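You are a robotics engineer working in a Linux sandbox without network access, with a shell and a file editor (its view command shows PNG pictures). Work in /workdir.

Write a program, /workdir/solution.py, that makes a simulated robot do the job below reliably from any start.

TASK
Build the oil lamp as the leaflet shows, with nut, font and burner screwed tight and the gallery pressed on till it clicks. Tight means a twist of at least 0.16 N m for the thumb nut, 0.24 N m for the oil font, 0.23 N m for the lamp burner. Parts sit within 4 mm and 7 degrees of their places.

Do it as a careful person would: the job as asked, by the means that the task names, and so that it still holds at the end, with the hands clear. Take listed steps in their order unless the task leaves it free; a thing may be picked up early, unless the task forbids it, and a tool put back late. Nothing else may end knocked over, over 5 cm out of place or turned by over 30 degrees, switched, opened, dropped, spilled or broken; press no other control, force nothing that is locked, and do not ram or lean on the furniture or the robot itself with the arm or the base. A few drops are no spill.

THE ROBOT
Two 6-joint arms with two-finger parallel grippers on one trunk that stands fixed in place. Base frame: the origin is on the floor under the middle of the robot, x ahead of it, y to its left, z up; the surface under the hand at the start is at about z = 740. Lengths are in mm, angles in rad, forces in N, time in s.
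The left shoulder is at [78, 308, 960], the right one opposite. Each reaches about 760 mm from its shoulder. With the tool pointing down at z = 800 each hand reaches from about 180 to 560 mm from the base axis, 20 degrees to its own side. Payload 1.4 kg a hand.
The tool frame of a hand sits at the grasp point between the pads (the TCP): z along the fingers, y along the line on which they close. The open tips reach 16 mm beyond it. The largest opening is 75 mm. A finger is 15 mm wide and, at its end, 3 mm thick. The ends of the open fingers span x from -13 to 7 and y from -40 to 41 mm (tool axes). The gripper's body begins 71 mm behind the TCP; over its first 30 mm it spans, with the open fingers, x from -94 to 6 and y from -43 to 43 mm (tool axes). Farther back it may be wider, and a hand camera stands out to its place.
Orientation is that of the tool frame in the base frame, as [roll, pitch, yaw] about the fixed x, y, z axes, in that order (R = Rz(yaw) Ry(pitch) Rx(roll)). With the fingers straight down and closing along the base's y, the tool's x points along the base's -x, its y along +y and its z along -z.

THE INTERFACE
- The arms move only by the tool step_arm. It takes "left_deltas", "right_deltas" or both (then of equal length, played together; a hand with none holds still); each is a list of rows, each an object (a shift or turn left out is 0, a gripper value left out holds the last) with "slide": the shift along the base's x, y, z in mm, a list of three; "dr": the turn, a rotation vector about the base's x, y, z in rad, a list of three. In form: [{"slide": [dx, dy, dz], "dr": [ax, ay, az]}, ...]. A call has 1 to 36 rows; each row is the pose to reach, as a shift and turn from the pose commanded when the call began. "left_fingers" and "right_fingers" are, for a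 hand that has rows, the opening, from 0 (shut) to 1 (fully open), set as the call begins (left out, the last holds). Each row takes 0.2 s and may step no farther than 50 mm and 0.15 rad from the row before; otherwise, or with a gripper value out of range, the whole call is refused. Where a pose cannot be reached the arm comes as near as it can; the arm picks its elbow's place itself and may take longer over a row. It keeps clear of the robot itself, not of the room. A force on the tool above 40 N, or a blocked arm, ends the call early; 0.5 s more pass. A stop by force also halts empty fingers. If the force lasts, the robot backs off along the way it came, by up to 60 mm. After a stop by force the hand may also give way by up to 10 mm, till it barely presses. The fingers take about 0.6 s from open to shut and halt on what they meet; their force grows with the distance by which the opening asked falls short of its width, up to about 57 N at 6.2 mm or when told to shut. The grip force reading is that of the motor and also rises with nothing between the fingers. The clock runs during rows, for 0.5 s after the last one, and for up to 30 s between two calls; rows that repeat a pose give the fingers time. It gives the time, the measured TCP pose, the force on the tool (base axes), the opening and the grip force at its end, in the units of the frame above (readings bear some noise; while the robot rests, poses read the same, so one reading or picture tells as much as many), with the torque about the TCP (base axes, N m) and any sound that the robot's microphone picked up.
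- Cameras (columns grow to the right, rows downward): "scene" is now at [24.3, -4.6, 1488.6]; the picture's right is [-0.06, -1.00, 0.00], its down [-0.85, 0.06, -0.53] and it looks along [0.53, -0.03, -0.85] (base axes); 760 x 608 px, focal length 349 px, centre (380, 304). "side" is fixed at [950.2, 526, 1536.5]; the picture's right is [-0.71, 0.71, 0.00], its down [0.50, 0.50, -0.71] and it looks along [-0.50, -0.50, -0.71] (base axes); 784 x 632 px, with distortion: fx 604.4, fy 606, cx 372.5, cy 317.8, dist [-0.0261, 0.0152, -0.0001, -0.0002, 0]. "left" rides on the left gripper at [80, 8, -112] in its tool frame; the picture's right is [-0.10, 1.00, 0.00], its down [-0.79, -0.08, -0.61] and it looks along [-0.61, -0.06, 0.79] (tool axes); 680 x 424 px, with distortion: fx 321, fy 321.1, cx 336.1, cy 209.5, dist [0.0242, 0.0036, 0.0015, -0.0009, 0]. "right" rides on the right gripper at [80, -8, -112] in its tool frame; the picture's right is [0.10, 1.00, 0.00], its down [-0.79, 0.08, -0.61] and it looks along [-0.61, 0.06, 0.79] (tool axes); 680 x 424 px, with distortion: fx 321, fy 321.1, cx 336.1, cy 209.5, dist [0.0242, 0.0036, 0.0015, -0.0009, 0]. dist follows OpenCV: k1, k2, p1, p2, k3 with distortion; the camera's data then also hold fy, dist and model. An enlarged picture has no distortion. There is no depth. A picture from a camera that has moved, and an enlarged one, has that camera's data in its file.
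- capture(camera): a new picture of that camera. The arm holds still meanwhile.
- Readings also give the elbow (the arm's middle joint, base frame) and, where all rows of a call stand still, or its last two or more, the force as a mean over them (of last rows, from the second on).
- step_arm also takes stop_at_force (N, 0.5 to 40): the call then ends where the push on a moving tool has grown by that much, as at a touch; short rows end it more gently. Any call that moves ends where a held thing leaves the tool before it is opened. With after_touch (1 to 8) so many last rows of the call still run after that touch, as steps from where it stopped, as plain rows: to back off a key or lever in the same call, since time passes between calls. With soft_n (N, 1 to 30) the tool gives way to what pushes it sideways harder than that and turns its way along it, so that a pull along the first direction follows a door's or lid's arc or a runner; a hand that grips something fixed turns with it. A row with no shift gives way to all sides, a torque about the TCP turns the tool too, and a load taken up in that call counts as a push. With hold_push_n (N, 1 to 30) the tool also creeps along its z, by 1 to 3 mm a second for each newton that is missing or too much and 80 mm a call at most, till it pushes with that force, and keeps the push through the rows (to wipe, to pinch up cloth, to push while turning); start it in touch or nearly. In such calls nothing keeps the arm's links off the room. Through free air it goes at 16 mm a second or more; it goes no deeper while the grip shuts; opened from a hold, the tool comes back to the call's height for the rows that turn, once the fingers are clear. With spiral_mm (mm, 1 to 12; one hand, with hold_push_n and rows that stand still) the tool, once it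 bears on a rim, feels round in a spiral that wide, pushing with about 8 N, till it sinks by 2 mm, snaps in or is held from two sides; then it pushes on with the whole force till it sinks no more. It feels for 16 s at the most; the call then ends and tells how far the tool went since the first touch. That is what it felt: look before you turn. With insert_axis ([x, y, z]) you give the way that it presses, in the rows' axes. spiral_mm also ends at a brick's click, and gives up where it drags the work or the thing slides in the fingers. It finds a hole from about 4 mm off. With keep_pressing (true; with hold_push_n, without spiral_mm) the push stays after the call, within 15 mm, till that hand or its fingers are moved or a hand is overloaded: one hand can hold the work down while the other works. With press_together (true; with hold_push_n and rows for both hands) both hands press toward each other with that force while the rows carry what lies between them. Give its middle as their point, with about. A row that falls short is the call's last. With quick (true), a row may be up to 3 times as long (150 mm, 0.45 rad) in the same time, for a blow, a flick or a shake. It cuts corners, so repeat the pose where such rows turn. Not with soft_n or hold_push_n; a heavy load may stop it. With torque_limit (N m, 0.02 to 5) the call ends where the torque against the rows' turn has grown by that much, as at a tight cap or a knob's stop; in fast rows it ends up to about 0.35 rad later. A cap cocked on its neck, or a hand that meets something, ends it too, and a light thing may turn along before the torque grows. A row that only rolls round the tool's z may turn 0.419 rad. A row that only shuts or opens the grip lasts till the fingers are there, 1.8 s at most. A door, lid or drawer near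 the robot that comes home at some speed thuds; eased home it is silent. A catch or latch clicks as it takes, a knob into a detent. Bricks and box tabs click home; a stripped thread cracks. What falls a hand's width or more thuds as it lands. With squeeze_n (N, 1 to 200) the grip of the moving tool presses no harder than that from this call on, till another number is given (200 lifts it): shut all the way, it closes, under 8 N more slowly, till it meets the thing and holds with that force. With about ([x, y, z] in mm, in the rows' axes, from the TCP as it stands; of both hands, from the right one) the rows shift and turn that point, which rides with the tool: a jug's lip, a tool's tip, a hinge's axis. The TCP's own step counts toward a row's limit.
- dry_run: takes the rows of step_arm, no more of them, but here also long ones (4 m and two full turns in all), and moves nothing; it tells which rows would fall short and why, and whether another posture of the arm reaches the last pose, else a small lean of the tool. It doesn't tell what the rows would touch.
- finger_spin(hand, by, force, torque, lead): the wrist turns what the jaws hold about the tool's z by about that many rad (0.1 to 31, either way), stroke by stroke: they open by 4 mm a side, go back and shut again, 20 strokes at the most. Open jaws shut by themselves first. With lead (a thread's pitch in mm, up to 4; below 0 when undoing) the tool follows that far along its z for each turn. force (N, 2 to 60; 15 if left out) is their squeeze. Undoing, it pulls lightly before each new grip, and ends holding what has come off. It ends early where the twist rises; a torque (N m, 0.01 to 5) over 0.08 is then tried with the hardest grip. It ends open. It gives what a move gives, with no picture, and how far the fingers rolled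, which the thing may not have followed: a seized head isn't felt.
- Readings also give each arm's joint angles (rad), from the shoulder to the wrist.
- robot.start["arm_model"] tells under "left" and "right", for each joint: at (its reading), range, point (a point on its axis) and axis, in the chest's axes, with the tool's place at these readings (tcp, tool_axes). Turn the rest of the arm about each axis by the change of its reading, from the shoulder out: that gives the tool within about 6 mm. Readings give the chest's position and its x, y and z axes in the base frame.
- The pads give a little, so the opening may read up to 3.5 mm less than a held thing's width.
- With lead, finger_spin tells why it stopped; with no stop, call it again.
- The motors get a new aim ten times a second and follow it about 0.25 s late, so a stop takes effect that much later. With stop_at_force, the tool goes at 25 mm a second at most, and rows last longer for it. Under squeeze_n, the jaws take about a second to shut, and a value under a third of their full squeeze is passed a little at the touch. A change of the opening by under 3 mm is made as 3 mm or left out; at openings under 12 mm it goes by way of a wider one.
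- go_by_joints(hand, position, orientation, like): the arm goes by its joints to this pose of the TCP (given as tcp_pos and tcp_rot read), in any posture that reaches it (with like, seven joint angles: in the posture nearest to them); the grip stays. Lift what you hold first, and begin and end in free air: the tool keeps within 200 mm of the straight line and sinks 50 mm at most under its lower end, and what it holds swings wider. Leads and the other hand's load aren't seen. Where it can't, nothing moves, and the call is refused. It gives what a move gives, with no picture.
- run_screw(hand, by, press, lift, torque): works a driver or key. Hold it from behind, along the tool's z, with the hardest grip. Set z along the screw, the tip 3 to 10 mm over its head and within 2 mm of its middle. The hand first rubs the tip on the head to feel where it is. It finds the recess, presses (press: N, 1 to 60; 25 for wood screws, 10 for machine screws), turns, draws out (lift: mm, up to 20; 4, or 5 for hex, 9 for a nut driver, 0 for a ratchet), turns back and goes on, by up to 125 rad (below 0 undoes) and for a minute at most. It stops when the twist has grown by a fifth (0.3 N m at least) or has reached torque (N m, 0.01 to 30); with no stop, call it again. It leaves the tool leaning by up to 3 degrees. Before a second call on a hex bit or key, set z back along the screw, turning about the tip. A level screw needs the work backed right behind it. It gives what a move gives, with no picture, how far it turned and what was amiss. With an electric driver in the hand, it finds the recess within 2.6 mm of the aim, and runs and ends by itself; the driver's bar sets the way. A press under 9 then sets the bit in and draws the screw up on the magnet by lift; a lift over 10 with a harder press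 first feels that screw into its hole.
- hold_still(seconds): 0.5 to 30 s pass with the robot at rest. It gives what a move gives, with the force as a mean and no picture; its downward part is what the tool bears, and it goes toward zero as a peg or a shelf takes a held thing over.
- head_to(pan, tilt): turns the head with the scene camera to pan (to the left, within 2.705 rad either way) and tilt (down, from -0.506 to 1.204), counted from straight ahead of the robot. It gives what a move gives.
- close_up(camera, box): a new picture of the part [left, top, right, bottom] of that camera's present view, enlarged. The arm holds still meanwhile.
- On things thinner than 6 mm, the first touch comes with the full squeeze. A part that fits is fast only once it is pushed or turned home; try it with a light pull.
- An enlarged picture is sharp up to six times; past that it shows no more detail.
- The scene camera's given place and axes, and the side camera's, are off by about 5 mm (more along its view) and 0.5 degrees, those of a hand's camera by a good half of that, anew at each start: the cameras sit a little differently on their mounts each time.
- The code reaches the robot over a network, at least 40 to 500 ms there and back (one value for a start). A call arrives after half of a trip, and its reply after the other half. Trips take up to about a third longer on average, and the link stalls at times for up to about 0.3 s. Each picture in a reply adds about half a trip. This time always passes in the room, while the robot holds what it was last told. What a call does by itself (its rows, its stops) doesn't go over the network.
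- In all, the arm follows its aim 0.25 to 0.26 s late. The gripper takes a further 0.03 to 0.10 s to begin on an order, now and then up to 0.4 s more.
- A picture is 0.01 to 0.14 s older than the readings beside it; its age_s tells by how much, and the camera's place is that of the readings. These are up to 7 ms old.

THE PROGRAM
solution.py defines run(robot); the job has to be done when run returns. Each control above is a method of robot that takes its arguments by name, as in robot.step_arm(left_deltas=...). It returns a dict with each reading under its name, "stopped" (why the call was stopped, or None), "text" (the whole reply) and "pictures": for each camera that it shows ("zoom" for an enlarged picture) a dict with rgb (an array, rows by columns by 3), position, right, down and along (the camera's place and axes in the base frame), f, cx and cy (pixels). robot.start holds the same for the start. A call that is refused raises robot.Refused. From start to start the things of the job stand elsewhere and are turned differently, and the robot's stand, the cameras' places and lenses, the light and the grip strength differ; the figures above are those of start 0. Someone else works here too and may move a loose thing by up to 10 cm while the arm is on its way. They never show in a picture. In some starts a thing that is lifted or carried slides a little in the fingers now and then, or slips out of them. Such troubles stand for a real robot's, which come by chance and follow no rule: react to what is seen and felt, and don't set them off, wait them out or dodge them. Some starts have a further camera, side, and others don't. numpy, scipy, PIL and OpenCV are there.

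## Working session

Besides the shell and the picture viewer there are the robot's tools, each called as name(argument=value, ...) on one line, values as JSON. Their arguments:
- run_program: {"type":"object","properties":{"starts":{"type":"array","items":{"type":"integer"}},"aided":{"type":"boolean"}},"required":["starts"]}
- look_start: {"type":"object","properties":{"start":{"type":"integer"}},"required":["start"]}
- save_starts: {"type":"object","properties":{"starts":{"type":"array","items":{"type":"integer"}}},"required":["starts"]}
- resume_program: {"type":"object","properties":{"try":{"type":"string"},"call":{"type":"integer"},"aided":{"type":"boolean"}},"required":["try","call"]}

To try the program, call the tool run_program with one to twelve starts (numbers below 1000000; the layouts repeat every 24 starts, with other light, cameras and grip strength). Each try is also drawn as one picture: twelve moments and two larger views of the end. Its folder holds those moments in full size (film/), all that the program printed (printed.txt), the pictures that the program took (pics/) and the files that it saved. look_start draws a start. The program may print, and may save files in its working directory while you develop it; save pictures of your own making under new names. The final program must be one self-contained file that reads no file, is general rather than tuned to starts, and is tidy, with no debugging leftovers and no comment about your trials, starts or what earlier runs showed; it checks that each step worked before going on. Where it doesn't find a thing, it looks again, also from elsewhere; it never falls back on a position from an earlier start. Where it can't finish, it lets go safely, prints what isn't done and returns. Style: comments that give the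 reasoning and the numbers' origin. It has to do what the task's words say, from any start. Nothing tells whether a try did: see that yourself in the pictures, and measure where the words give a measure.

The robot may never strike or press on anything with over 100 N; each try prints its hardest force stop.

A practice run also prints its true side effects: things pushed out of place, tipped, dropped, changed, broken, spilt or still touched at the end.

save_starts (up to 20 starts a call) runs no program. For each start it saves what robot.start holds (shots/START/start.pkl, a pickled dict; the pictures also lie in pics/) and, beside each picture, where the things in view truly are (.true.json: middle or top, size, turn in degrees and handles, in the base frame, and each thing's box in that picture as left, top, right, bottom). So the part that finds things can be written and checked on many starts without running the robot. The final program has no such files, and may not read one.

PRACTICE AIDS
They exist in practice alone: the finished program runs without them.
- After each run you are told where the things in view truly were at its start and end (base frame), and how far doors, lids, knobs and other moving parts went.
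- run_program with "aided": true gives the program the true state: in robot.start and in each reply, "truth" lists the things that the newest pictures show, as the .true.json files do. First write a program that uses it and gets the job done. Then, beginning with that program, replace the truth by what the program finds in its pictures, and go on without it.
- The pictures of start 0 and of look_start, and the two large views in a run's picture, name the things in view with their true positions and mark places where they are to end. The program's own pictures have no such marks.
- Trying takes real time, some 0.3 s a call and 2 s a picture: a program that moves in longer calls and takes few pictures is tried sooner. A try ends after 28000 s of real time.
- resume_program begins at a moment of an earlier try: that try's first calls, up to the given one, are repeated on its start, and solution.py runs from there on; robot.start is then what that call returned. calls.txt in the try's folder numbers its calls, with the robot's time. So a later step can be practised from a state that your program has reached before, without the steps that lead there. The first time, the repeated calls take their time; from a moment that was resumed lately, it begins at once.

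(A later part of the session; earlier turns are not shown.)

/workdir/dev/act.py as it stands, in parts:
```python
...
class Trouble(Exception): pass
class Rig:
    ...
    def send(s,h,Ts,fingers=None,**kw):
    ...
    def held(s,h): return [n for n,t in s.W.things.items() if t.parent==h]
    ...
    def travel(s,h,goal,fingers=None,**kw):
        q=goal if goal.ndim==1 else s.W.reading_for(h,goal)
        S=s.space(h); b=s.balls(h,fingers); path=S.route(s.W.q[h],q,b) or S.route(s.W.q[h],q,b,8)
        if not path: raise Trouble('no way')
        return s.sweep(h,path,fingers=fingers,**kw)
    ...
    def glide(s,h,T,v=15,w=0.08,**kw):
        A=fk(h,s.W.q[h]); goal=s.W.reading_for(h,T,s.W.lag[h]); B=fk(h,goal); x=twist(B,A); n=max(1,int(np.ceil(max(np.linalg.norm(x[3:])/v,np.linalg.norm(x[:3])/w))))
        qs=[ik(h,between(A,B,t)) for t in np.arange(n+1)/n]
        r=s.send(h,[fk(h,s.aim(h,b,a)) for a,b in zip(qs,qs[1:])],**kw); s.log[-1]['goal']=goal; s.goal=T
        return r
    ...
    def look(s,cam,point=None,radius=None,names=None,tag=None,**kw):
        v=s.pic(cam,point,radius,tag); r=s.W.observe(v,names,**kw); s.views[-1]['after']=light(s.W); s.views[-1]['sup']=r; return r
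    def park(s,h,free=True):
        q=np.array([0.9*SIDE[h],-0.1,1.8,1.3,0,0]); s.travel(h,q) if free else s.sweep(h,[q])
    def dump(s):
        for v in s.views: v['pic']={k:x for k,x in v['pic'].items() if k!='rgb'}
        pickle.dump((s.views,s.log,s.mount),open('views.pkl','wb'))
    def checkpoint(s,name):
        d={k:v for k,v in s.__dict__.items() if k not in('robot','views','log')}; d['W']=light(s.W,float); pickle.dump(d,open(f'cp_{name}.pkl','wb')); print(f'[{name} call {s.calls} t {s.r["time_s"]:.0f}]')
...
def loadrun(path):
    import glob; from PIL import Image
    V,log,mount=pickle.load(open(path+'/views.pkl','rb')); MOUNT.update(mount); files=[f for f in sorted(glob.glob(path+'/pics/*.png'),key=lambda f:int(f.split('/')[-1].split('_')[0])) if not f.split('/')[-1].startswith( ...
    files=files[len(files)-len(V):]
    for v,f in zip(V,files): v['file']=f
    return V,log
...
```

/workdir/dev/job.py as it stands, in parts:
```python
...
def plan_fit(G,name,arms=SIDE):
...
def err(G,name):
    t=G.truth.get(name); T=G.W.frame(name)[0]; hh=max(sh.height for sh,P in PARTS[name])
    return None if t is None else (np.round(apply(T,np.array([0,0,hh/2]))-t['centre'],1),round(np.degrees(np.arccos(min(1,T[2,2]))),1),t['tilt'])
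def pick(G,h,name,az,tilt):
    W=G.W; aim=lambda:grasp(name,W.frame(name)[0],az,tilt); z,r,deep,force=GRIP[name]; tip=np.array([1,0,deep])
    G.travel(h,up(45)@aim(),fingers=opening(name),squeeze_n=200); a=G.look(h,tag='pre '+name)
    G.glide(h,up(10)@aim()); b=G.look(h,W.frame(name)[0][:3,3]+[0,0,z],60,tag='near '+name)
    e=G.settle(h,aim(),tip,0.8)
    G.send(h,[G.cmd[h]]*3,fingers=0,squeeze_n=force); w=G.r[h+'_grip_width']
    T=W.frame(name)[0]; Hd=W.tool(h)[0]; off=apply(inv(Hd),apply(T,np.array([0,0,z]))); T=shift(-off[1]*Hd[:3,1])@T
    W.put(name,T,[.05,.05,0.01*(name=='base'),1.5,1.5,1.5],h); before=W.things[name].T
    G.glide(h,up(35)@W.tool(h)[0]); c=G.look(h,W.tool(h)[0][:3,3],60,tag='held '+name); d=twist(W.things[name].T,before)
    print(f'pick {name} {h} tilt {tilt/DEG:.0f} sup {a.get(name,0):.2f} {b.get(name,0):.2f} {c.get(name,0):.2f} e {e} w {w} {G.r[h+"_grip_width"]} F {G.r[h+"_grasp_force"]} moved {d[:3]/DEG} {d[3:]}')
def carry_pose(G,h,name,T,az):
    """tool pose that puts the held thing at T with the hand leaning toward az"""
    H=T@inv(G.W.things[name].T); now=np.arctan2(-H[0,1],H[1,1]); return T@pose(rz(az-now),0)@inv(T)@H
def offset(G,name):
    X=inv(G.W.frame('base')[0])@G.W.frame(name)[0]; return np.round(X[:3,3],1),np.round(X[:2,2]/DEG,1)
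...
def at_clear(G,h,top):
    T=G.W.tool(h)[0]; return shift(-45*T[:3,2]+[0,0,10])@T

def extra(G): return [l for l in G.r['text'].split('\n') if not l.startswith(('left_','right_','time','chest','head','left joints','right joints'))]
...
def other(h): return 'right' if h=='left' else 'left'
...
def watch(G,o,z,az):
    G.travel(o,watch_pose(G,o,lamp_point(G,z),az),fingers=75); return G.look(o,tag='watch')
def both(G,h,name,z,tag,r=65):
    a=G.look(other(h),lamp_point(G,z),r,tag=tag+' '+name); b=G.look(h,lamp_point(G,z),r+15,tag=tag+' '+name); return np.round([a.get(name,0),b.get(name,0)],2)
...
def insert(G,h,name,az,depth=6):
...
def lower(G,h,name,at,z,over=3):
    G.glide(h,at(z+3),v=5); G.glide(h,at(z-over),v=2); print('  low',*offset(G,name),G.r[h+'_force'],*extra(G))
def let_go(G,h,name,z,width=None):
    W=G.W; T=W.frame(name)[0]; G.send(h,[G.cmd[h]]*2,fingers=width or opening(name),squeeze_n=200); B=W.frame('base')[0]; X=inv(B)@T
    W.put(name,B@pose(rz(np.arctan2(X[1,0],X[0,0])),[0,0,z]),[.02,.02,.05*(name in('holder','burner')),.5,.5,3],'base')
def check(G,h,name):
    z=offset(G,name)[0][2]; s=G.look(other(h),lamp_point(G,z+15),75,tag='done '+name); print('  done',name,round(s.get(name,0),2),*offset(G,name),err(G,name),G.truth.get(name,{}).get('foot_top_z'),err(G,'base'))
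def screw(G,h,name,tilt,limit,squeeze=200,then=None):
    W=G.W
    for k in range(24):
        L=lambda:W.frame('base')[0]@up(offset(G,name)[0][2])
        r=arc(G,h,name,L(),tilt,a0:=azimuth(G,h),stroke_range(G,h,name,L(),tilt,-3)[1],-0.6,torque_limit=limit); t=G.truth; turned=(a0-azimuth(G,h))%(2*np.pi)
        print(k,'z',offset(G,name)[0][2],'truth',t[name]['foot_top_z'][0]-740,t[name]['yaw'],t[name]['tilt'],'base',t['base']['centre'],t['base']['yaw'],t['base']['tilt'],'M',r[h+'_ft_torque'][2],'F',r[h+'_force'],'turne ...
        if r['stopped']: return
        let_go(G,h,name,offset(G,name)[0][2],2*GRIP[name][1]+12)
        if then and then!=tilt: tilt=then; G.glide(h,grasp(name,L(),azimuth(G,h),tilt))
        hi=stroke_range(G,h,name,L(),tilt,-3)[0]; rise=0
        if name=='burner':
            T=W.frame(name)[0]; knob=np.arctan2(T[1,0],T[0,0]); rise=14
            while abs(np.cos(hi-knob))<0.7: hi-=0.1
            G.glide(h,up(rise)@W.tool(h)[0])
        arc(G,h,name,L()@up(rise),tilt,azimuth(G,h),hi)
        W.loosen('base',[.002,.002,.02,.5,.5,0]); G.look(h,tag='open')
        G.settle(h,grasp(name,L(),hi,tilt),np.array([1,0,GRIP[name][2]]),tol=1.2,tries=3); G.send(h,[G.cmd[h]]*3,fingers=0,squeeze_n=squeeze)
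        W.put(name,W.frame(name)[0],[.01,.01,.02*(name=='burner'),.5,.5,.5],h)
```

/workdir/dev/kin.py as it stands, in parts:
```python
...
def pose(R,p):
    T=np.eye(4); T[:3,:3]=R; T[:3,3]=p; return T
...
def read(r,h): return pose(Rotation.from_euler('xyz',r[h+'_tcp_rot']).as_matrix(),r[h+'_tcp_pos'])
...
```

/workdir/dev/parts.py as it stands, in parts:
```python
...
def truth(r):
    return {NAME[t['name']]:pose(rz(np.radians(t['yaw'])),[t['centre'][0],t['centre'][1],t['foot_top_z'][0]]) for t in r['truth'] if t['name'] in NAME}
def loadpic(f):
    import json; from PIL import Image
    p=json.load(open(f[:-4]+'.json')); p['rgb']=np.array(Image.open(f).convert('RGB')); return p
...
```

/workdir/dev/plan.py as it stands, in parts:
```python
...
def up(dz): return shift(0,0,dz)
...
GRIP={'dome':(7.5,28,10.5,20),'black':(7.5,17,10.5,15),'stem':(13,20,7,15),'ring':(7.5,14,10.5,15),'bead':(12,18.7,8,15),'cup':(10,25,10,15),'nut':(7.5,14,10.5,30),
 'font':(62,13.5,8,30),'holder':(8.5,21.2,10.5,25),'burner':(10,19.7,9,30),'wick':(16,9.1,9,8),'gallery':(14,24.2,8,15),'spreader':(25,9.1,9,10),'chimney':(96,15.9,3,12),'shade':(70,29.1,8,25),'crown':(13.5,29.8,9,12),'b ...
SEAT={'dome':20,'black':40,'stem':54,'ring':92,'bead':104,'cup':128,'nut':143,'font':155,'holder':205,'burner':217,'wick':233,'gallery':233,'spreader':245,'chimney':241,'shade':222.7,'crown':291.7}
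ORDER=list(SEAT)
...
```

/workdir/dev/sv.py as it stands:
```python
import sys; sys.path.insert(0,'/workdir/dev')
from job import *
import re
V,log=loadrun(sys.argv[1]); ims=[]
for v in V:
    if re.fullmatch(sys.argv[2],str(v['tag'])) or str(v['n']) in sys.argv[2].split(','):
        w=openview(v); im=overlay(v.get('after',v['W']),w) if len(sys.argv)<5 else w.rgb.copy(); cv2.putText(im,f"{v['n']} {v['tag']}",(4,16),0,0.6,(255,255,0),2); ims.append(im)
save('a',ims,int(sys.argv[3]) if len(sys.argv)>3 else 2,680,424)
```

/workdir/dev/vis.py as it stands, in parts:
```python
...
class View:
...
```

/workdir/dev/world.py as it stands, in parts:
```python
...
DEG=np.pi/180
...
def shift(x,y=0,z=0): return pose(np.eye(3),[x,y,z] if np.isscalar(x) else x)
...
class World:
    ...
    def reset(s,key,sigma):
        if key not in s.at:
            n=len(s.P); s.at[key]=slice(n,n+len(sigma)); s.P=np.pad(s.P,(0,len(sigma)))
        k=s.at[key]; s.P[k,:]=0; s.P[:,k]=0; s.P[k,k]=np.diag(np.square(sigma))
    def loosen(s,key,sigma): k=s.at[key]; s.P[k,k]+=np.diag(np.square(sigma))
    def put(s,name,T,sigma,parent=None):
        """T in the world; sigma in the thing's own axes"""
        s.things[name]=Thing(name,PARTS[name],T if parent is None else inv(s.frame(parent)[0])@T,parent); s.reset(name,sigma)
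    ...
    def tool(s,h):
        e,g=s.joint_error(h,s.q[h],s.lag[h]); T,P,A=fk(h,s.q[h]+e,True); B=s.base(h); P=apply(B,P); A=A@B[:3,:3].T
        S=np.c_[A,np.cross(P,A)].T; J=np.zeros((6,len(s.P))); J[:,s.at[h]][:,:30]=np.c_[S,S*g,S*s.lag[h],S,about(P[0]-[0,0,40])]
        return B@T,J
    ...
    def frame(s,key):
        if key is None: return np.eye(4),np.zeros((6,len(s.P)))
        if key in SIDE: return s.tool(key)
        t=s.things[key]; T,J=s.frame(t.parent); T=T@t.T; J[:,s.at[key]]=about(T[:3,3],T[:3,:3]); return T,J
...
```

View /workdir/pics/a.png

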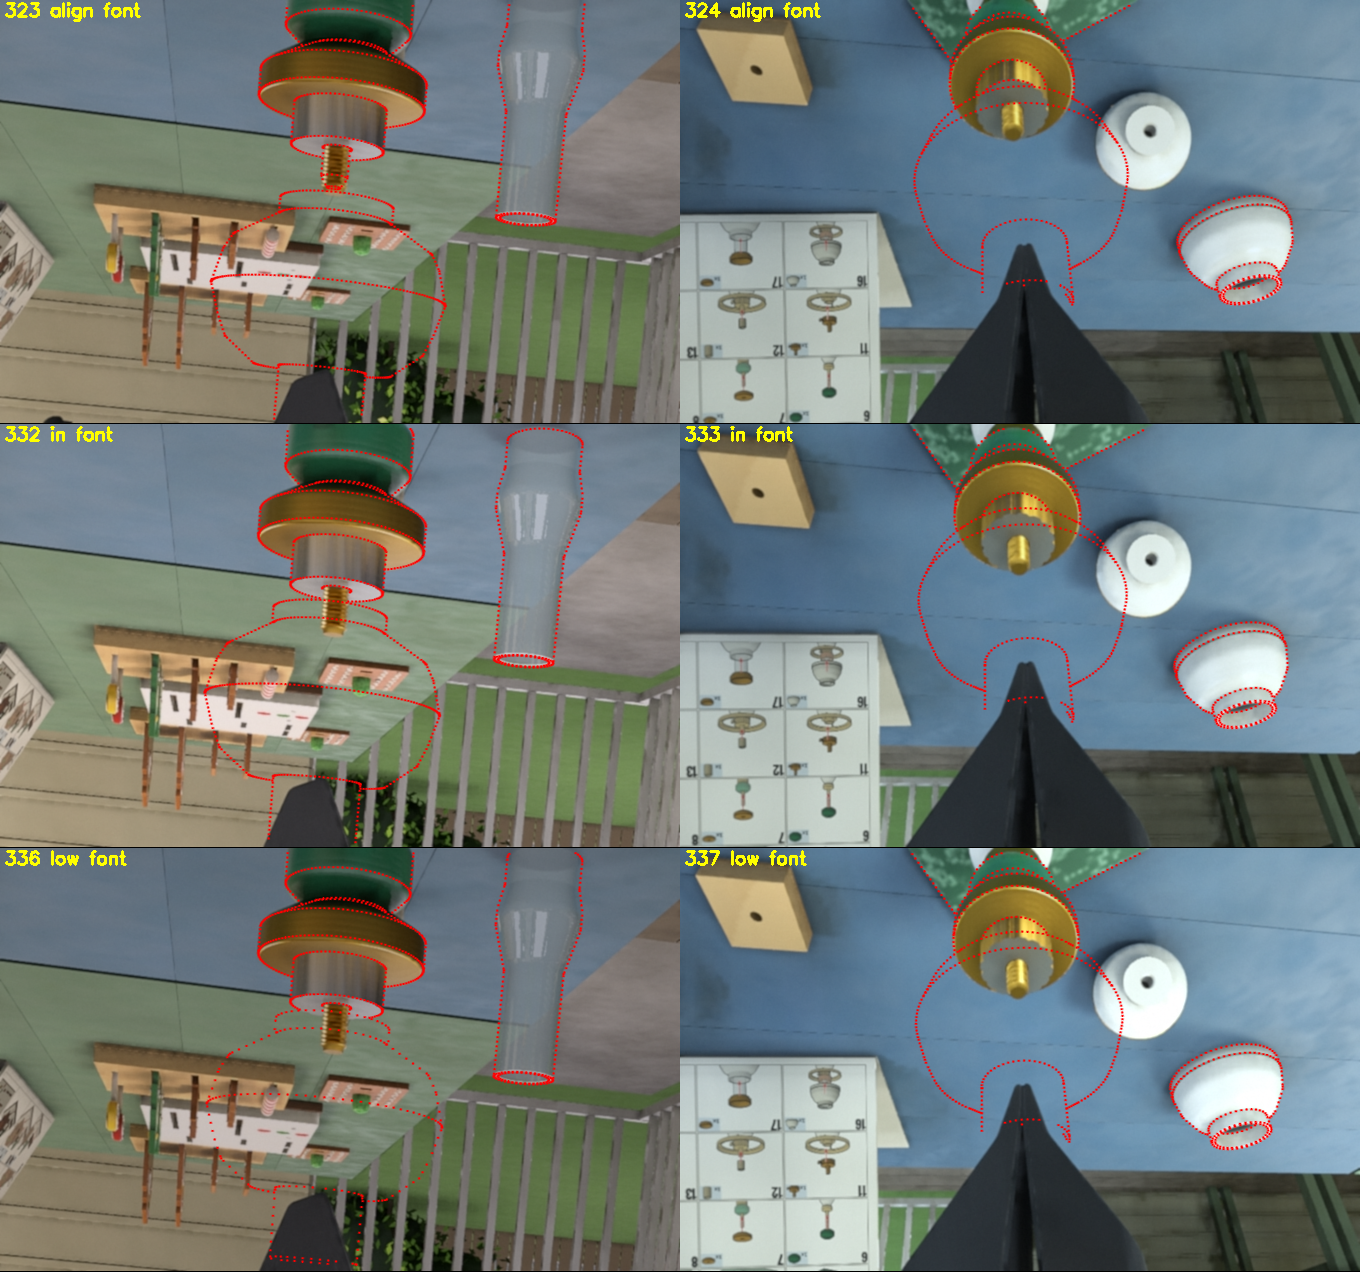

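```bash
cd /workdir; export OPENBLAS_NUM_THREADS=1; python - <<'EOF'
import sys; sys.path.insert(0,'/workdir/dev')
from job import *
V,log=loadrun('runs/016_start5')
for l in log:
    if 310<=l['n']<=322:
        print(l['n'],round(l['t'],1),l['h'],len(l['cmd'])-1,'at',fk(l['h'],l['q'])[:3,3],'cmd-q',np.round((l['cmd'][-1]-l['q'])*1e3,1),'F',l['F'],l['w'],l['g'],l['kw'],l['text'].split('\n')[-1][:200])
        if l['n']==320:
            for q in l['cmd']: print('   ',q,fk('left',q)[:3,3])
            print(l['text'])
EOF
python dev/sv.py runs/016_start5 '(near|held|over) font' 3; ls runs/016_start5/film
```

```text
310 529.1 left 1 at [587.1 189.8 807.9] cmd-q [ 0.   9.1 -5.   0.4  1.2 13.4] F [-7.6, 0.5, -0.4] 43.9 0.1 {} head pan, tilt: [0.311, 1.077]
311 530.1 left 1 at [589.1 187.8 805.2] cmd-q [ -0.3   8.7 -12.8  15.3  -0.1  16.3] F [11.8, -2.3, 2.2] 43.9 0.0 {} head pan, tilt: [0.311, 1.077]
312 530.9 left 1 at [586.3 189.5 804.3] cmd-q [  0.4   5.5 -11.2  12.1   5.4  15.2] F [-11.1, 2.4, -0.2] 43.9 0.0 {} head pan, tilt: [0.311, 1.077]
313 531.7 left 1 at [587.7 189.3 807.5] cmd-q [-1.2  3.1 -9.7 11.9  3.9 15.3] F [12.0, -2.8, -0.4] 43.9 0.1 {} head pan, tilt: [0.311, 1.077]
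314 532.5 left 1 at [585.7 190.  805.8] cmd-q [-0.8  5.5 -1.1  0.9  3.9 16.5] F [2.2, -0.5, 0.1] 43.9 0.1 {} head pan, tilt: [0.311, 1.077]
315 534.7 left 3 at [585.5 188.5 804.3] cmd-q [ 0.7  5.6 -7.7  9.5 -1.1 14.1] F [-10.6, 1.7, -0.4] 26.4 27.8 {'squeeze_n': 30} head pan, tilt: [0.311, 1.077]
316 535.9 left 3 at [579.6 190.8 825.5] cmd-q [ -2.4 -29.9   1.6 -13.8   2.   11. ] F [0.7, 0.3, -3.0] 26.4 27.4 {} head pan, tilt: [0.311, 1.077]
318 537.1 right 2 at [406.5 -49.6 998.6] cmd-q [-5.3  8.3 -7.4  8.4 -6.6 -8.6] F [-7.8, 0.2, -2.6] 75.0 0.0 {} head pan, tilt: [0.311, 1.077]
320 539.1 left 9 at [486.1 189.7 967.3] cmd-q [ -54.7 -355.8  403.8  -17.3  -83.5 -202.6] F [-0.6, 0.2, -0.3] 7.7 0.1 {} stopped in row 5 (left hand): the held thing left the tool; the commanded pose is now the measured one
    [-0.21  0.98  0.93  0.85 -0.    0.02] [585.93 188.32 841.01]
    [-0.22  0.91  0.98  0.88 -0.02 -0.03] [574.   186.69 861.55]
    [-0.23  0.81  1.04  0.92 -0.04 -0.09] [555.36 185.19 889.4 ]
    [-0.25  0.7   1.12  0.97 -0.07 -0.16] [530.63 184.68 920.47]
    [-0.27  0.57  1.2   1.02 -0.1  -0.24] [501.29 185.81 950.99]
    [-0.29  0.44  1.29  1.07 -0.14 -0.32] [469.76 188.71 977.93]
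    [-0.3   0.32  1.37  1.12 -0.16 -0.39] [439.13 192.98 999.4 ]
    [-0.32  0.23  1.43  1.16 -0.19 -0.45] [ 412.75  197.68 1014.69]
    [-0.33  0.16  1.48  1.19 -0.21 -0.49] [ 393.87  201.61 1023.97]
    [-0.33  0.14  1.66  1.03 -0.21 -0.49] [393.87 201.61 983.97]
time_s: 539.1
left_tcp_pos: [486.1, 189.7, 967.3]
left_tcp_rot: [3.129, 0.368, -3.101]
left_force: [-0.6, 0.2, -0.3]
left_ft_torque: [-0.02, -0.04, 0.01]
left_grip_width: 7.7
left_grasp_force: 0.1
left_joint angles: [0.271, 0.497, 0.0, 1.251, 1.045, 1.691, 0.291]
left_elbow: [201.0, 261.1, 1192.0]
right_tcp_pos: [406.4, -49.6, 998.7]
right_tcp_rot: [-3.053, 1.036, -1.393]
right_force: [-2.9, -1.0, -0.9]
right_ft_torque: [-0.01, 0.01, 0.0]
right_grip_width: 75.0
right_grasp_force: 0.1
right_joint angles: [0.351, 0.283, 0.0, 1.63, 0.792, 0.593, -1.112]
right_elbow: [148.0, -267.9, 1213.0]
left joints allow a turn about the tool's z of: [2.443, -1.745]
chest position: [0.1, -0.1, 960.1]
chest axes: [[1.0, 0.0, 0.0], [0.0, 1.0, 0.0], [0.0, 0.0, 1.0]]
head pan, tilt: [0.311, 1.077]
stopped in row 5 (left hand): the held thing left the tool; the commanded pose is now the measured one
322 541.3 left 7 at [392.6 200.5 974.8] cmd-q [-0.7 -1.7  0.3  2.8 -3.9 -5.1] F [7.5, -1.5, 2.6] 0.0 0.1 {} head pan, tilt: [0.311, 1.077]
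00_510s.png
01_539s.png
02_571s.png
03_602s.png
04_634s.png
05_669s.png
06_745s.png
07_786s.png
08_828s.png
09_876s.png
10_923s.png
11_928s.png
```

View /workdir/pics/a.png

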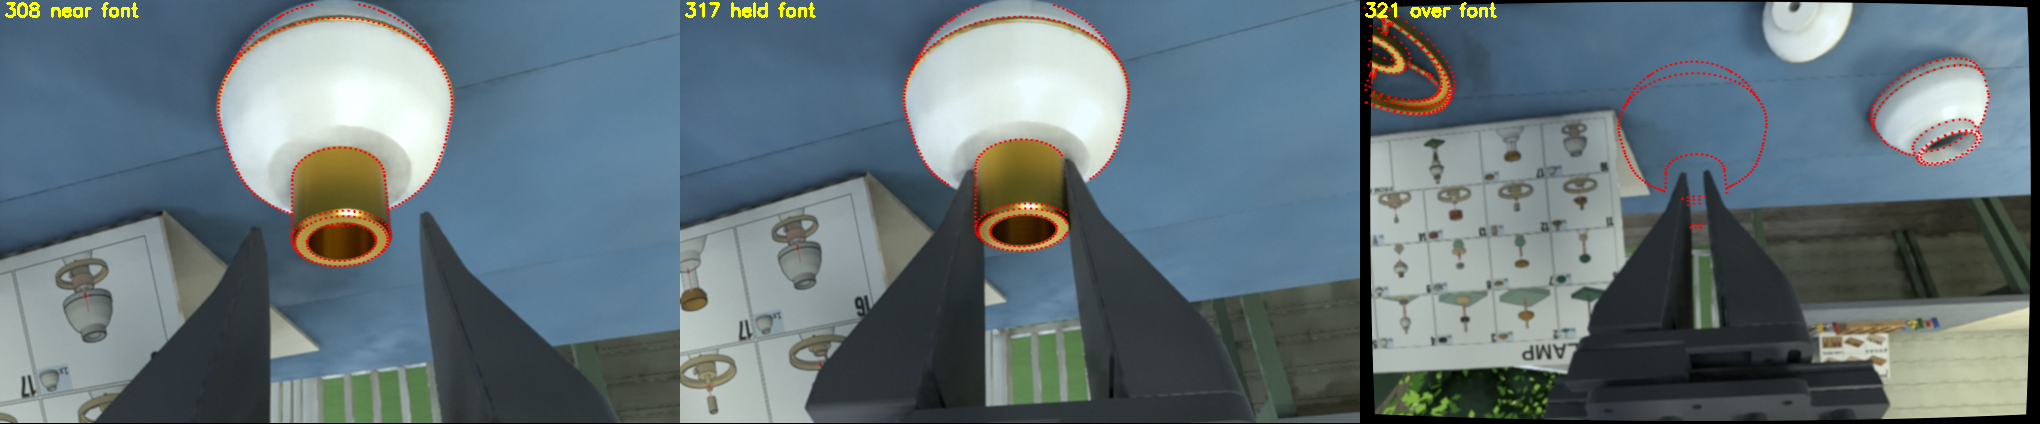

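```bash
cd /workdir; cat > solution.py <<'EOF'
import os; os.environ['OPENBLAS_NUM_THREADS']='1'
import sys; sys.path.insert(0,'/workdir/dev')
from job import *
def run(robot):
    G=Rig(robot,'/workdir/runs/016_start5/cp_font_held.pkl'); W=G.W; h='left'; name='font'
    try:
        G.send(h,[G.cmd[h]]*3,fingers=0,squeeze_n=200); print(G.r['left_grasp_force'],G.r['left_grip_width'])
        watch(G,'right',168,0.2)
        G.travel(h,carry_pose(G,h,name,W.frame('base')[0]@up(182),0.2)); print(G.r['left_grasp_force'],G.r['left_grip_width'],*extra(G))
        if G.r['left_grip_width']<20: return
        at=insert(G,h,name,0.2,5); G.checkpoint('font_in')
        lower(G,h,name,at,160,0); both(G,h,name,170,'low'); print(*offset(G,name),err(G,name))
        screw(G,h,name,24*DEG,0.32,then=20*DEG); let_go(G,h,name,155); G.glide(h,at_clear(G,h,0),v=25); check(G,h,name); G.checkpoint('font')
    finally: G.dump()
EOF
python - <<'EOF'
s=open('/workdir/dev/job.py').read()
s=s.replace("        if r['stopped']: return\n","        if r['stopped']: return\n        if t[name]['tilt']>20: raise Trouble('fell')\n")
open('/workdir/dev/job.py','w').write(s)
EOF
```

```text
(no output)
```

resume_program(try="016_start5", call=317, aided=true)

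```text
start 5: the program ran to its end; ended at 654 s after 68 calls; force stops 0; side effects: none; picture: runs/017_start5/film.png
truly, at the start (base frame, mm): lamp base middle [394.0, 198.0, 824.0], turned 125.0 degrees; foot dome middle [289.0, 373.0, 750.0], turned -148.0 degrees; black ring middle [277.0, 23.0, 747.0], turned -145.0 degrees; lamp stem middle [251.0, 228.0, 759.0], turned -100.0 degrees; brass ring middle [388.0, 394.0, 746.0], turned 110.0 degrees; glass bead middle [353.0, 22.0, 752.0], turned -118.0 degrees; brass cup middle [243.0, -72.0, 747.0], turned -126.0 degrees; shade holder middle [547.0, -111.0, 753.0], turned 175.0 degrees; round wick middle [336.0, 577.0, 752.0], turned 78.0 degrees; flame spreader middle [449.0, -140.0, 754.0], turned -104.0 degrees; glass chimney middle [267.0, 479.0, 796.0], turned 179.0 degrees; lamp shade middle [652.0, 465.0, 778.0], turned -114.0 degrees; shade crown middle [421.0, -62.0, 749.0], turned -96.0 degrees; thumb nut middle [356.0, 508.0, 746.0], turned -43.0 degrees; oil font middle [587.0, 188.0, 776.0], turned -54.0 degrees; lamp burner middle [334.0, -48.0, 760.0], turned -179.0 degrees
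truly, at the end (base frame, mm): lamp base middle [395.0, 203.0, 824.0], turned 120.0 degrees; foot dome middle [396.0, 204.0, 770.0], turned 127.0 degrees; black ring middle [396.0, 204.0, 787.0], turned -117.0 degrees; lamp stem middle [396.0, 203.0, 813.0], turned -129.0 degrees; brass ring middle [394.0, 203.0, 838.0], turned 77.0 degrees; glass bead middle [395.0, 203.0, 856.0], turned -99.0 degrees; brass cup middle [395.0, 203.0, 875.0], turned -159.0 degrees; shade holder middle [547.0, -111.0, 753.0], turned 175.0 degrees; round wick middle [336.0, 577.0, 752.0], turned 78.0 degrees; flame spreader middle [449.0, -140.0, 754.0], turned -104.0 degrees; glass chimney middle [267.0, 479.0, 796.0], turned 179.0 degrees; lamp shade middle [652.0, 465.0, 778.0], turned -114.0 degrees; shade crown middle [421.0, -62.0, 749.0], turned -96.0 degrees; thumb nut middle [395.0, 203.0, 889.0], turned 153.0 degrees; oil font middle [395.0, 203.0, 932.0], turned -27.0 degrees; lamp burner middle [334.0, -48.0, 760.0], turned -179.0 degrees
54.6 26.2
54.7 26.2
 aligned [0.76 0.91] [0.28 0.52 2.51] sig [0.4  0.39 0.29] tilt [-0.1 -0.2]
  in [-0.4  1.1 -5.3] [3.8, -1.4, 0.7]
  seen [0.84 0.92] [-0.2  0.7 -5.9] [-0.   0.3] (array([-0.1,  1.3,  0.3]), np.float64(0.1), 0)
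[font_in call 337 t 550]
  low [  0.1   0.4 162.3] [-0.   0.2] [-0.3, -1.0, -0.4]
[ -0.1   0.8 162.2] [-0.   0.2] (array([-0.1,  1.3,  0.5]), np.float64(0.2), 0)
0 z 162.2 truth 160.0 -151.0 0 base [395.0, 201.0, 824.0] 122.0 0 M 0.09 F [-9.7, 2.4, -7.3] turned 2.09 lag 15
1 z 161.6 truth 159.0 27.0 0 base [395.0, 202.0, 824.0] 122.0 0 M 0.09 F [-6.0, 1.9, -0.1] turned 3.2 lag 15
2 z 160.5 truth 158.0 -157.0 0 base [395.0, 202.0, 824.0] 121.0 0 M 0.09 F [-8.5, 0.1, -0.7] turned 3.21 lag 10
3 z 159.5 truth 158.0 20.0 0 base [395.0, 202.0, 824.0] 121.0 0 M 0.1 F [-4.6, -0.4, 0.2] turned 3.2 lag 18
4 z 159.4 truth 157.0 -163.0 0 base [395.0, 203.0, 824.0] 121.0 0 M 0.12 F [-5.3, 0.5, 0.1] turned 3.2 lag 12
5 z 158.4 truth 157.0 13.0 0 base [395.0, 203.0, 824.0] 121.0 0 M 0.11 F [-3.3, 0.5, 0.0] turned 3.2 lag 17
STOP 382 stopped in row 7 (left hand): the torque grew by the amount asked; the commanded pose is now the measured one
6 z 158.5 truth 156.0 -27.0 0 base [395.0, 203.0, 824.0] 120.0 0 M -0.2 F [-1.2, 1.5, 0.7] turned 0.7 lag 2585 stopped in row 7 (left hand): the torque grew by the amount asked; the commanded pose is now the measured one
  done font 0.82 [ -0.   -0.1 159.3] [0.2 0.5] (array([0.4, 0.2, 1.5]), np.float64(0.1), 0) [896.0, 968.0] (array([-0.2,  0.1, -1.8]), np.float64(0.4), 0)
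[font call 385 t 654]
```

```bash
cd /workdir
python - <<'EOF'
s=open('/workdir/dev/plan.py').read()
s=s.replace("'font':155,'holder':205,'burner':217,'wick':233,'gallery':233,'spreader':245,'chimney':241,'shade':222.7,'crown':291.7","'font':156,'holder':206,'burner':218,'wick':234,'gallery':234,'spreader':246,'chimney':242,'shade':223.7,'crown':292.7")
s=s.replace("'holder':(8.5,21.2,10.5,25),'burner':(10,19.7,9,30)","'holder':(8,21.2,10.5,200),'burner':(10,19.7,9,200)")
open('/workdir/dev/plan.py','w').write(s)
s=open('/workdir/dev/job.py').read()
s=s.replace("[.05,.05,0.01*(name=='base'),1.5,1.5,1.5],h)","[.05,.05,0.03*(name in('base','holder','burner')),1.5,1.5,1.5],h)")
s+='''
def fix_lamp(G):
    W=G.W; B=W.frame('base')[0]; X={n:W.things[n].T for n in W.things if W.things[n].parent=='base'}
    W.put('base',pose(rz(np.arctan2(B[1,0],B[0,0])),[B[0,3],B[1,3],740]),[.001,.001,.02,2,2,.1])
    for n,T in X.items(): W.things[n].T=pose(rz(np.arctan2(T[1,0],T[0,0])),[0,0,SEAT[n]]); W.reset(n,[.005,.005,.1*(n in('holder','burner')),.3,.3,.7])
'''
open('/workdir/dev/job.py','w').write(s)
EOF
cat > solution.py <<'EOF'
import os; os.environ['OPENBLAS_NUM_THREADS']='1'
import sys; sys.path.insert(0,'/workdir/dev')
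from job import *
def run(robot):
    G=Rig(robot,'/workdir/runs/017_start5/cp_font.pkl'); W=G.W; h='left'; name='holder'
    try:
        fix_lamp(G); G.look('right',tag='lamp'); G.park('right')
        p=plan_fit(G,name,[h]); pick(G,h,name,p[3],p[2]); G.checkpoint('holder_held')
        at=insert(G,h,name,p[4]); lower(G,h,name,at,SEAT[name]); let_go(G,h,name,SEAT[name]); G.glide(h,up(30)@W.tool(h)[0]); G.glide(h,at_clear(G,h,0),v=25); check(G,h,name); G.checkpoint('holder')
        name='burner'; G.park('right'); p=plan_fit(G,name,[h]); pick(G,h,name,p[3],p[2]); G.checkpoint('burner_held')
        at=insert(G,h,name,p[4]+0.5,5); G.checkpoint('burner_in')
        lower(G,h,name,at,221,0); both(G,h,name,230,'low'); print(*offset(G,name),err(G,name))
        screw(G,h,name,p[2],0.32,then=20*DEG); let_go(G,h,name,218); G.glide(h,up(30)@W.tool(h)[0]); G.glide(h,at_clear(G,h,0),v=25); check(G,h,name); G.checkpoint('burner')
    finally: G.dump()
EOF
```

```text
(no output)
```

resume_program(try="017_start5", call=385, aided=true)

```text
start 5: the program ran to its end; ended at 849 s after 126 calls; force stops 0; side effects: none; picture: runs/018_start5/film.png
truly, at the start (base frame, mm): lamp base middle [394.0, 198.0, 824.0], turned 125.0 degrees; foot dome middle [289.0, 373.0, 750.0], turned -148.0 degrees; black ring middle [277.0, 23.0, 747.0], turned -145.0 degrees; lamp stem middle [251.0, 228.0, 759.0], turned -100.0 degrees; brass ring middle [388.0, 394.0, 746.0], turned 110.0 degrees; glass bead middle [353.0, 22.0, 752.0], turned -118.0 degrees; brass cup middle [243.0, -72.0, 747.0], turned -126.0 degrees; shade holder middle [547.0, -111.0, 753.0], turned 175.0 degrees; round wick middle [336.0, 577.0, 752.0], turned 78.0 degrees; flame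 spreader middle [449.0, -140.0, 754.0], turned -104.0 degrees; glass chimney middle [267.0, 479.0, 796.0], turned 179.0 degrees; lamp shade middle [652.0, 465.0, 778.0], turned -114.0 degrees; shade crown middle [421.0, -62.0, 749.0], turned -96.0 degrees; thumb nut middle [356.0, 508.0, 746.0], turned -43.0 degrees; oil font middle [587.0, 188.0, 776.0], turned -54.0 degrees; lamp burner middle [334.0, -48.0, 760.0], turned -179.0 degrees
truly, at the end (base frame, mm): lamp base middle [395.0, 203.0, 824.0], turned 120.0 degrees; foot dome middle [396.0, 204.0, 770.0], turned 127.0 degrees; black ring middle [396.0, 204.0, 787.0], turned -117.0 degrees; lamp stem middle [396.0, 203.0, 813.0], turned -129.0 degrees; brass ring middle [395.0, 203.0, 838.0], turned 77.0 degrees; glass bead middle [395.0, 203.0, 856.0], turned -99.0 degrees; brass cup middle [395.0, 203.0, 875.0], turned -159.0 degrees; shade holder middle [395.0, 204.0, 959.0], turned 129.0 degrees; round wick middle [336.0, 577.0, 752.0], turned 78.0 degrees; flame spreader middle [449.0, -140.0, 754.0], turned -104.0 degrees; glass chimney middle [267.0, 479.0, 796.0], turned 179.0 degrees; lamp shade middle [652.0, 465.0, 778.0], turned -114.0 degrees; shade crown middle [421.0, -62.0, 749.0], turned -96.0 degrees; thumb nut middle [395.0, 203.0, 889.0], turned 153.0 degrees; oil font middle [395.0, 203.0, 932.0], turned -32.0 degrees; lamp burner middle [392.0, 199.0, 979.0], turned -129.0 degrees
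ed [-0.44  0.07 -0.11] [-1.38  0.84  0.06]
[holder_held call 397 t 671]
 aligned [0.56 0.61] [ 1.31 -0.87  1.52] sig [0.39 0.46 0.34] tilt [-0.4 -0.1]
  in [ 0.6  0.1 -7.6] [2.8, 0.4, 1.2]
  seen [0.7 0.8] [ 1.8  0.5 -7.8] [0.3 0.1] (array([0.4, 0.8, 1. ]), np.float64(0.3), 1)
  low [ -0.5  -0.7 207.5] [0.4 0.2] [-0.5, -0.6, 3.5]
  done holder 0.73 [ -0.2  -0.3 207.2] [ 0.1 -0.1] (array([0.2, 0.7, 1.1]), np.float64(0.1), 0) [946.0, 972.0] (array([0.8, 0.8, 0. ]), np.float64(0.1), 0)
[holder call 419 t 695]
pick burner left tilt 28 sup 0.72 0.71 0.71 e [ 0.08  0.28 -0.14] w 38.9 38.9 F 56.1 moved [-1.77 -0.56 -3.82] [-2.18  0.83  1.15]
[burner_held call 432 t 712]
 aligned [0.49 0.59] [ 0.3  -0.15 -0.2 ] sig [0.4  0.38 0.32] tilt [-0.1 -0. ]
  in [-0.6 -0.2 -3.2] [-0.8, -0.1, 0.2]
  seen [0.61 0.61] [-0.8 -0.6 -2.9] [-0.1 -0.6] (array([2.6, 5.1, 0.8]), np.float64(0.5), 0)
[burner_in call 447 t 730]
  low [ -0.3  -0.5 223.2] [ 0.2 -0.3] [1.6, 0.3, 1.5]
[ -0.4  -0.5 222.8] [ 0.1 -0.4] (array([3.1, 5.4, 0.5]), np.float64(0.3), 0)
0 z 222.5 truth 222.0 128.0 0 base [395.0, 203.0, 824.0] 120.0 0 M 0.1 F [-9.5, -0.5, -5.0] turned 2.01 lag 20
1 z 221.4 truth 222.0 25.0 0 base [395.0, 203.0, 824.0] 120.0 0 M 0.1 F [-4.8, 0.2, 0.2] turned 1.79 lag 26
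2 z 221.1 truth 221.0 -146.0 0 base [395.0, 203.0, 824.0] 120.0 0 M 0.06 F [-8.2, 0.3, -0.1] turned 3.0 lag 20
3 z 220.1 truth 221.0 42.0 0 base [395.0, 203.0, 824.0] 120.0 0 M 0.1 F [3.1, -1.1, 1.6] turned 3.0 lag 22
4 z 219.6 truth 220.0 -129.0 0 base [395.0, 203.0, 824.0] 120.0 0 M 0.1 F [-3.1, 0.3, -0.8] turned 3.0 lag 24
5 z 219.0 truth 219.0 60.0 0 base [395.0, 203.0, 824.0] 120.0 0 M 0.09 F [-3.7, -0.4, -0.4] turned 2.99 lag 27
6 z 219.0 truth 218.0 -111.0 0 base [395.0, 203.0, 824.0] 120.0 0 M 0.1 F [-7.9, -0.2, -0.4] turned 2.99 lag 30
STOP 507 stopped in row 4 (left hand): the torque grew by the amount asked; the commanded pose is now the measured one
7 z 217.7 truth 218.0 -129.0 0 base [395.0, 203.0, 824.0] 120.0 0 M -0.22 F [-4.4, 2.7, -0.4] turned 0.32 lag 2770 stopped in row 4 (left hand): the torque grew by the amount asked; the commanded pose is now the measured one
STOP 510 ['left hand out of reach, approached as far as the arm can: row 3 (row 3: joint 4 at its end (1 is at the shoulder); short by 19.0 mm and 0.0 rad)']
  done burner 0.65 [ -0.   -0.2 218.5] [ 0.9 -0.9] (array([ 3.6,  5.9, -0. ]), np.float64(1.1), 0) [958.0, 999.0] (array([ 1.2,  1.6, -0.2]), np.float64(0.3), 0)
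[burner call 511 t 849]
```

```bash
cd /workdir; export OPENBLAS_NUM_THREADS=1; python - <<'EOF'
import sys; sys.path.insert(0,'/workdir/dev')
from job import *
v=View(loadpic('shots/5/pics/000_scene.png')); d=v.T[:3,:3]@v.ray([535,372]); print(v.T[:3,3]+d*(752-v.T[2,3])/d[2])
EOF
cat >> dev/job.py <<'EOF'
def retreat(G,h,dz=25):
    T=G.W.tool(h)[0]; G.glide(h,shift(-25*T[:3,2])@up(dz)@T,v=20)
def simple(G,h,name,over=3,depth=6):
    G.park(other(h)); p=plan_fit(G,name,[h]); pick(G,h,name,p[3],p[2]); G.checkpoint(name+'_held')
    at=insert(G,h,name,p[4],depth); lower(G,h,name,at,SEAT[name],over); W=G.W; W.loosen(name,[.02,.02,0,.5,.5,1]); print('  seen',both(G,h,name,SEAT[name]+15,'low'),*offset(G,name)); return at
def finish(G,h,name):
    let_go(G,h,name,SEAT[name]); retreat(G,h); check(G,h,name); G.checkpoint(name)
EOF
cat > solution.py <<'EOF'
import os; os.environ['OPENBLAS_NUM_THREADS']='1'
import sys; sys.path.insert(0,'/workdir/dev')
from job import *
def run(robot):
    G=Rig(robot,'/workdir/runs/018_start5/cp_burner.pkl'); W=G.W; h='left'
    try:
        fix_lamp(G); G.look('right',tag='lamp'); G.park('right')
        W.put('gallery',shift(335,-225,740),[0,0,0,12,12,0]); print(G.look('scene',[380,-150,750],160,tag='gal'),W.frame('gallery')[0][:3,3])
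        simple(G,h,'wick'); finish(G,h,'wick')
        name='gallery'; at=simple(G,h,name,0); G.checkpoint('gallery_low')
        G.send(h,[G.cmd[h]]*3,fingers=0,squeeze_n=200); print(G.r['left_grip_width'],G.r['left_grasp_force'])
        for k in range(1,9):
            G.glide(h,at(SEAT[name]-4*k),v=3); print(k,*offset(G,name),G.r[h+'_force'],*extra(G),G.truth['base']['centre'],G.truth['base']['tilt'])
            if 'click' in G.r['text']: break
        W.loosen(name,[.02,.02,0,.5,.5,3]); print('  seen',both(G,h,name,SEAT[name]+15,'low'),*offset(G,name))
        G.glide(h,at(offset(G,name)[0][2])); finish(G,h,name)
    finally: G.dump()
EOF
```

```text
[ 337.77 -214.23  752.  ]
```

resume_program(try="018_start5", call=511, aided=true)

```text
start 5: the program ran to its end; ended at 959 s after 88 calls; force stops 0; side effects: none; picture: runs/019_start5/film.png
truly, at the start (base frame, mm): lamp base middle [394.0, 198.0, 824.0], turned 125.0 degrees; foot dome middle [289.0, 373.0, 750.0], turned -148.0 degrees; black ring middle [277.0, 23.0, 747.0], turned -145.0 degrees; lamp stem middle [251.0, 228.0, 759.0], turned -100.0 degrees; brass ring middle [388.0, 394.0, 746.0], turned 110.0 degrees; glass bead middle [353.0, 22.0, 752.0], turned -118.0 degrees; brass cup middle [243.0, -72.0, 747.0], turned -126.0 degrees; shade holder middle [547.0, -111.0, 753.0], turned 175.0 degrees; round wick middle [336.0, 577.0, 752.0], turned 78.0 degrees; flame spreader middle [449.0, -140.0, 754.0], turned -104.0 degrees; glass chimney middle [267.0, 479.0, 796.0], turned 179.0 degrees; lamp shade middle [652.0, 465.0, 778.0], turned -114.0 degrees; shade crown middle [421.0, -62.0, 749.0], turned -96.0 degrees; thumb nut middle [356.0, 508.0, 746.0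], turned -43.0 degrees; oil font middle [587.0, 188.0, 776.0], turned -54.0 degrees; lamp burner middle [334.0, -48.0, 760.0], turned -179.0 degrees
truly, at the end (base frame, mm): lamp base middle [395.0, 203.0, 824.0], turned 120.0 degrees; foot dome middle [396.0, 204.0, 770.0], turned 127.0 degrees; black ring middle [396.0, 204.0, 787.0], turned -117.0 degrees; lamp stem middle [396.0, 203.0, 813.0], turned -129.0 degrees; brass ring middle [395.0, 203.0, 838.0], turned 77.0 degrees; glass bead middle [395.0, 203.0, 856.0], turned -99.0 degrees; brass cup middle [395.0, 203.0, 875.0], turned -159.0 degrees; shade holder middle [396.0, 203.0, 959.0], turned 173.0 degrees; round wick middle [396.0, 203.0, 986.0], turned 28.0 degrees; flame spreader middle [449.0, -140.0, 754.0], turned -104.0 degrees; glass chimney middle [267.0, 479.0, 796.0], turned 179.0 degrees; lamp shade middle [652.0, 465.0, 778.0], turned -114.0 degrees; shade crown middle [421.0, -62.0, 749.0], turned -96.0 degrees; thumb nut middle [395.0, 203.0, 889.0], turned 153.0 degrees; oil font middle [395.0, 203.0, 932.0], turned -31.0 degrees; lamp burner middle [392.0, 199.0, 979.0], turned -129.0 degrees
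{'spreader': np.float64(0.8035714285714286), 'gallery': np.float64(0.7786259541984732), 'crown': np.float64(0.952)} [ 332.82 -223.02  740.  ]
pick wick left tilt 28 sup 0.95 0.97 0.84 e [-0.04  0.53  0.28] w 17.0 17.0 F 10.2 moved [ 0.44  0.98 -0.24] [-0.86  0.87  0.96]
[wick_held call 527 t 870]
 aligned [0.71 0.64] [-0.01  0.32  0.03] sig [0.37 0.39 0.31] tilt [0.1 0.1]
  in [-0.4  0.  -5.9] [3.3, -0.9, 1.3]
  seen [0.63 0.71] [ 0.3 -0.1 -6.4] [-0.3  0.1] (array([0.4, 0.6, 0.2]), np.float64(0.5), 1)
  low [ -0.3  -0.3 234.7] [0.2 0.2] [1.4, 0.5, 3.4]
  seen [0.91 0.68] [  0.5   0.5 234.7] [0.8 0.4]
  done wick 0.76 [ -0.2   0.1 234.9] [-0.1 -0.1] (array([-0.3,  0. ,  1. ]), np.float64(0.3), 0) [974.0, 998.0] (array([0.5, 0.7, 0.1]), np.float64(0.2), 0)
[wick call 550 t 895]
pick gallery left tilt 28 sup 0.87 0.86 0.88 e [-1.13  0.38 -1.99] w 46.8 46.8 F 15.7 moved [-0.23  0.68  0.12] [-1.16  0.86  0.08]
[gallery_held call 564 t 915]
 aligned [0.64 0.82] [ 1.36 -0.13  1.07] sig [0.37 0.37 0.3 ] tilt [-0.4 -0.3]
  in [-0.9 -0.6 -6. ] [1.9, -0.2, 1.9]
  seen [0.78 0.57] [ 0.3 -0.2 -6.4] [0.  0.2] None
  low [ -0.2  -0.2 235.8] [0.1 0.1] [1.7, -0.9, 2.3]
  seen [0.42 0.58] [  0.5   0.4 235.3] [-0.3  0.7]
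[gallery_low call 584 t 938]
46.2 53.8
1 [ -0.1  -0.6 235.4] [0.4 0.4] [-0.5, 0.5, 4.4] [395.0, 203.0, 824.0] 0
2 [ -0.   -0.7 235.4] [0.8 0.7] [2.0, -1.6, 6.1] [395.0, 203.0, 824.0] 0
3 [ -0.7  -0.3 234.9] [1.2 1.1] [-0.1, 0.3, 7.9] [395.0, 203.0, 824.0] 0
4 [ -0.8  -0.5 234.8] [1.8 1.5] [-0.2, 0.3, 8.8] [395.0, 203.0, 824.0] 0
5 [ -0.7  -0.7 234.7] [1.7 1.5] [-7.7, 2.0, 6.0] [395.0, 203.0, 824.0] 0
6 [ -1.1  -0.9 234.3] [2.3 1.9] [-2.5, 1.0, 11.8] [395.0, 203.0, 824.0] 0
7 [ -1.5  -1.2 234. ] [2.7 2.2] [-4.5, 1.1, 14.4] [395.0, 203.0, 824.0] 0
8 [ -1.9  -1.3 233.9] [3.  2.4] [-6.2, 2.1, 13.7] [395.0, 203.0, 824.0] 0
  seen [0.39 0.6 ] [ -0.6  -0.4 234.9] [0.6 1. ]
  done gallery 0.61 [  0.2  -0.1 235.2] [0.3 0.3] None None (array([0.5, 1.2, 0.1]), np.float64(0.3), 0)
[gallery call 599 t 959]
```

```bash
cd /workdir; export OPENBLAS_NUM_THREADS=1; python - <<'EOF'
import sys; sys.path.insert(0,'/workdir/dev')
from job import *
V,log=loadrun('runs/019_start5')
for l in log:
    if 585<=l['n']<=598:
        T,P,A=fk(l['h'],l['q'],True); tau=(np.cross(A,T[:3,3]-P)@np.array(l['F']))/1000+A@np.array(l['M']); lever=np.cross(A,T[:3,3]-P)[:,2]
        print(l['n'],'cmd-q',np.round((l['cmd'][-1]-l['q'])*1e3,1),'tau',tau,'lever',np.round(lever),'F',l['F'],l['M'],l['w'])
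EOF
python dev/sv.py runs/019_start5 '(align|low|done) gallery' 3
```

```text
585 cmd-q [ 6.   1.9 -8.2 10.1 15.8 20.5] tau [ 0.08 -0.14 -0.25 -0.08 -0.05  0.01] lever [  -0. -329. -319.  -67.   -0.    0.] F [0.5, 0.1, 0.7] [0.03, 0.07, 0.0] 46.2
586 cmd-q [ 7.7  8.8  3.9 -1.2 20.2 20.1] tau [ 0.09 -1.41 -1.21 -0.09 -0.09  0.07] lever [  -0. -329. -319.  -67.    1.   -0.] F [-0.5, 0.5, 4.4] [0.07, 0.04, -0.03] 46.2
587 cmd-q [ 6.5 17.3  8.7 -5.4 19.5 21.2] tau [-0.36 -1.77 -2.35 -0.82  0.18 -0.04] lever [  -0. -329. -321.  -69.    1.   -0.] F [2.0, -1.6, 6.1] [0.04, 0.15, -0.01] 46.2
588 cmd-q [ 8.7 25.7 10.6 -6.  19.7 20.2] tau [ 0.06 -2.44 -2.36 -0.36 -0.06  0.06] lever [  -0. -329. -324.  -71.    1.   -0.] F [-0.1, 0.3, 7.9] [0.09, 0.14, -0.03] 46.2
589 cmd-q [ 7.9 37.9  9.5 -4.3 20.  21.4] tau [ 0.06 -2.8  -2.71 -0.49 -0.03  0.03] lever [  -0. -329. -327.  -74.    1.   -0.] F [-0.2, 0.3, 8.8] [0.04, 0.09, -0.02] 46.2
590 cmd-q [  6.8  37.6  25.1 -20.8  21.3  22.9] tau [-0.05 -2.22 -0.11  1.42 -0.01 -0.  ] lever [  -0. -329. -326.  -74.    1.   -0.] F [-7.7, 2.0, 6.0] [0.04, 0.0, 0.01] 46.2
591 cmd-q [  6.6  47.   26.7 -20.7  20.6  24. ] tau [ 0.11 -3.84 -3.14 -0.16 -0.07  0.02] lever [  -0. -329. -329.  -77.    1.   -0.] F [-2.5, 1.0, 11.8] [0.07, 0.11, 0.01] 46.2
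592 cmd-q [  7.9  54.9  30.2 -23.3  20.1  24. ] tau [-0.09 -4.81 -3.61  0.02  0.06  0.01] lever [  -0. -329. -331.  -79.    1.   -0.] F [-4.5, 1.1, 14.4] [0.02, 0.08, -0.03] 46.2
593 cmd-q [  5.9  61.6  36.5 -29.3  18.3  22.5] tau [ 0.13 -4.67 -2.99  0.46 -0.08  0.02] lever [  -0. -330. -333.  -81.    1.   -0.] F [-6.2, 2.1, 13.7] [0.05, 0.04, 0.01] 46.2
596 cmd-q [ 11.2   5.1 -11.   11.1  24.4  25.1] tau [-0.2  -0.1  -0.2  -0.15  0.12 -0.06] lever [  -0. -329. -329.  -77.    2.   -0.] F [0.2, -0.7, 0.2] [-0.04, -0.04, 0.02] 46.2
597 cmd-q [ 12.1   6.2 -12.7  13.7  24.8  25.8] tau [-0.15  0.37  0.8   0.5   0.01  0.  ] lever [  -0. -329. -330.  -77.    2.   -0.] F [-1.7, 0.0, -1.2] [0.07, 0.01, 0.01] 64.3
598 cmd-q [ 11.   -2.5 -15.9  21.1  18.6  24.5] tau [-0.05  1.    1.92  1.01 -0.01  0.06] lever [  -0. -317. -327.  -79.    2.   -0.] F [-3.2, 0.9, -4.3] [0.0, -0.1, -0.05] 64.3
```

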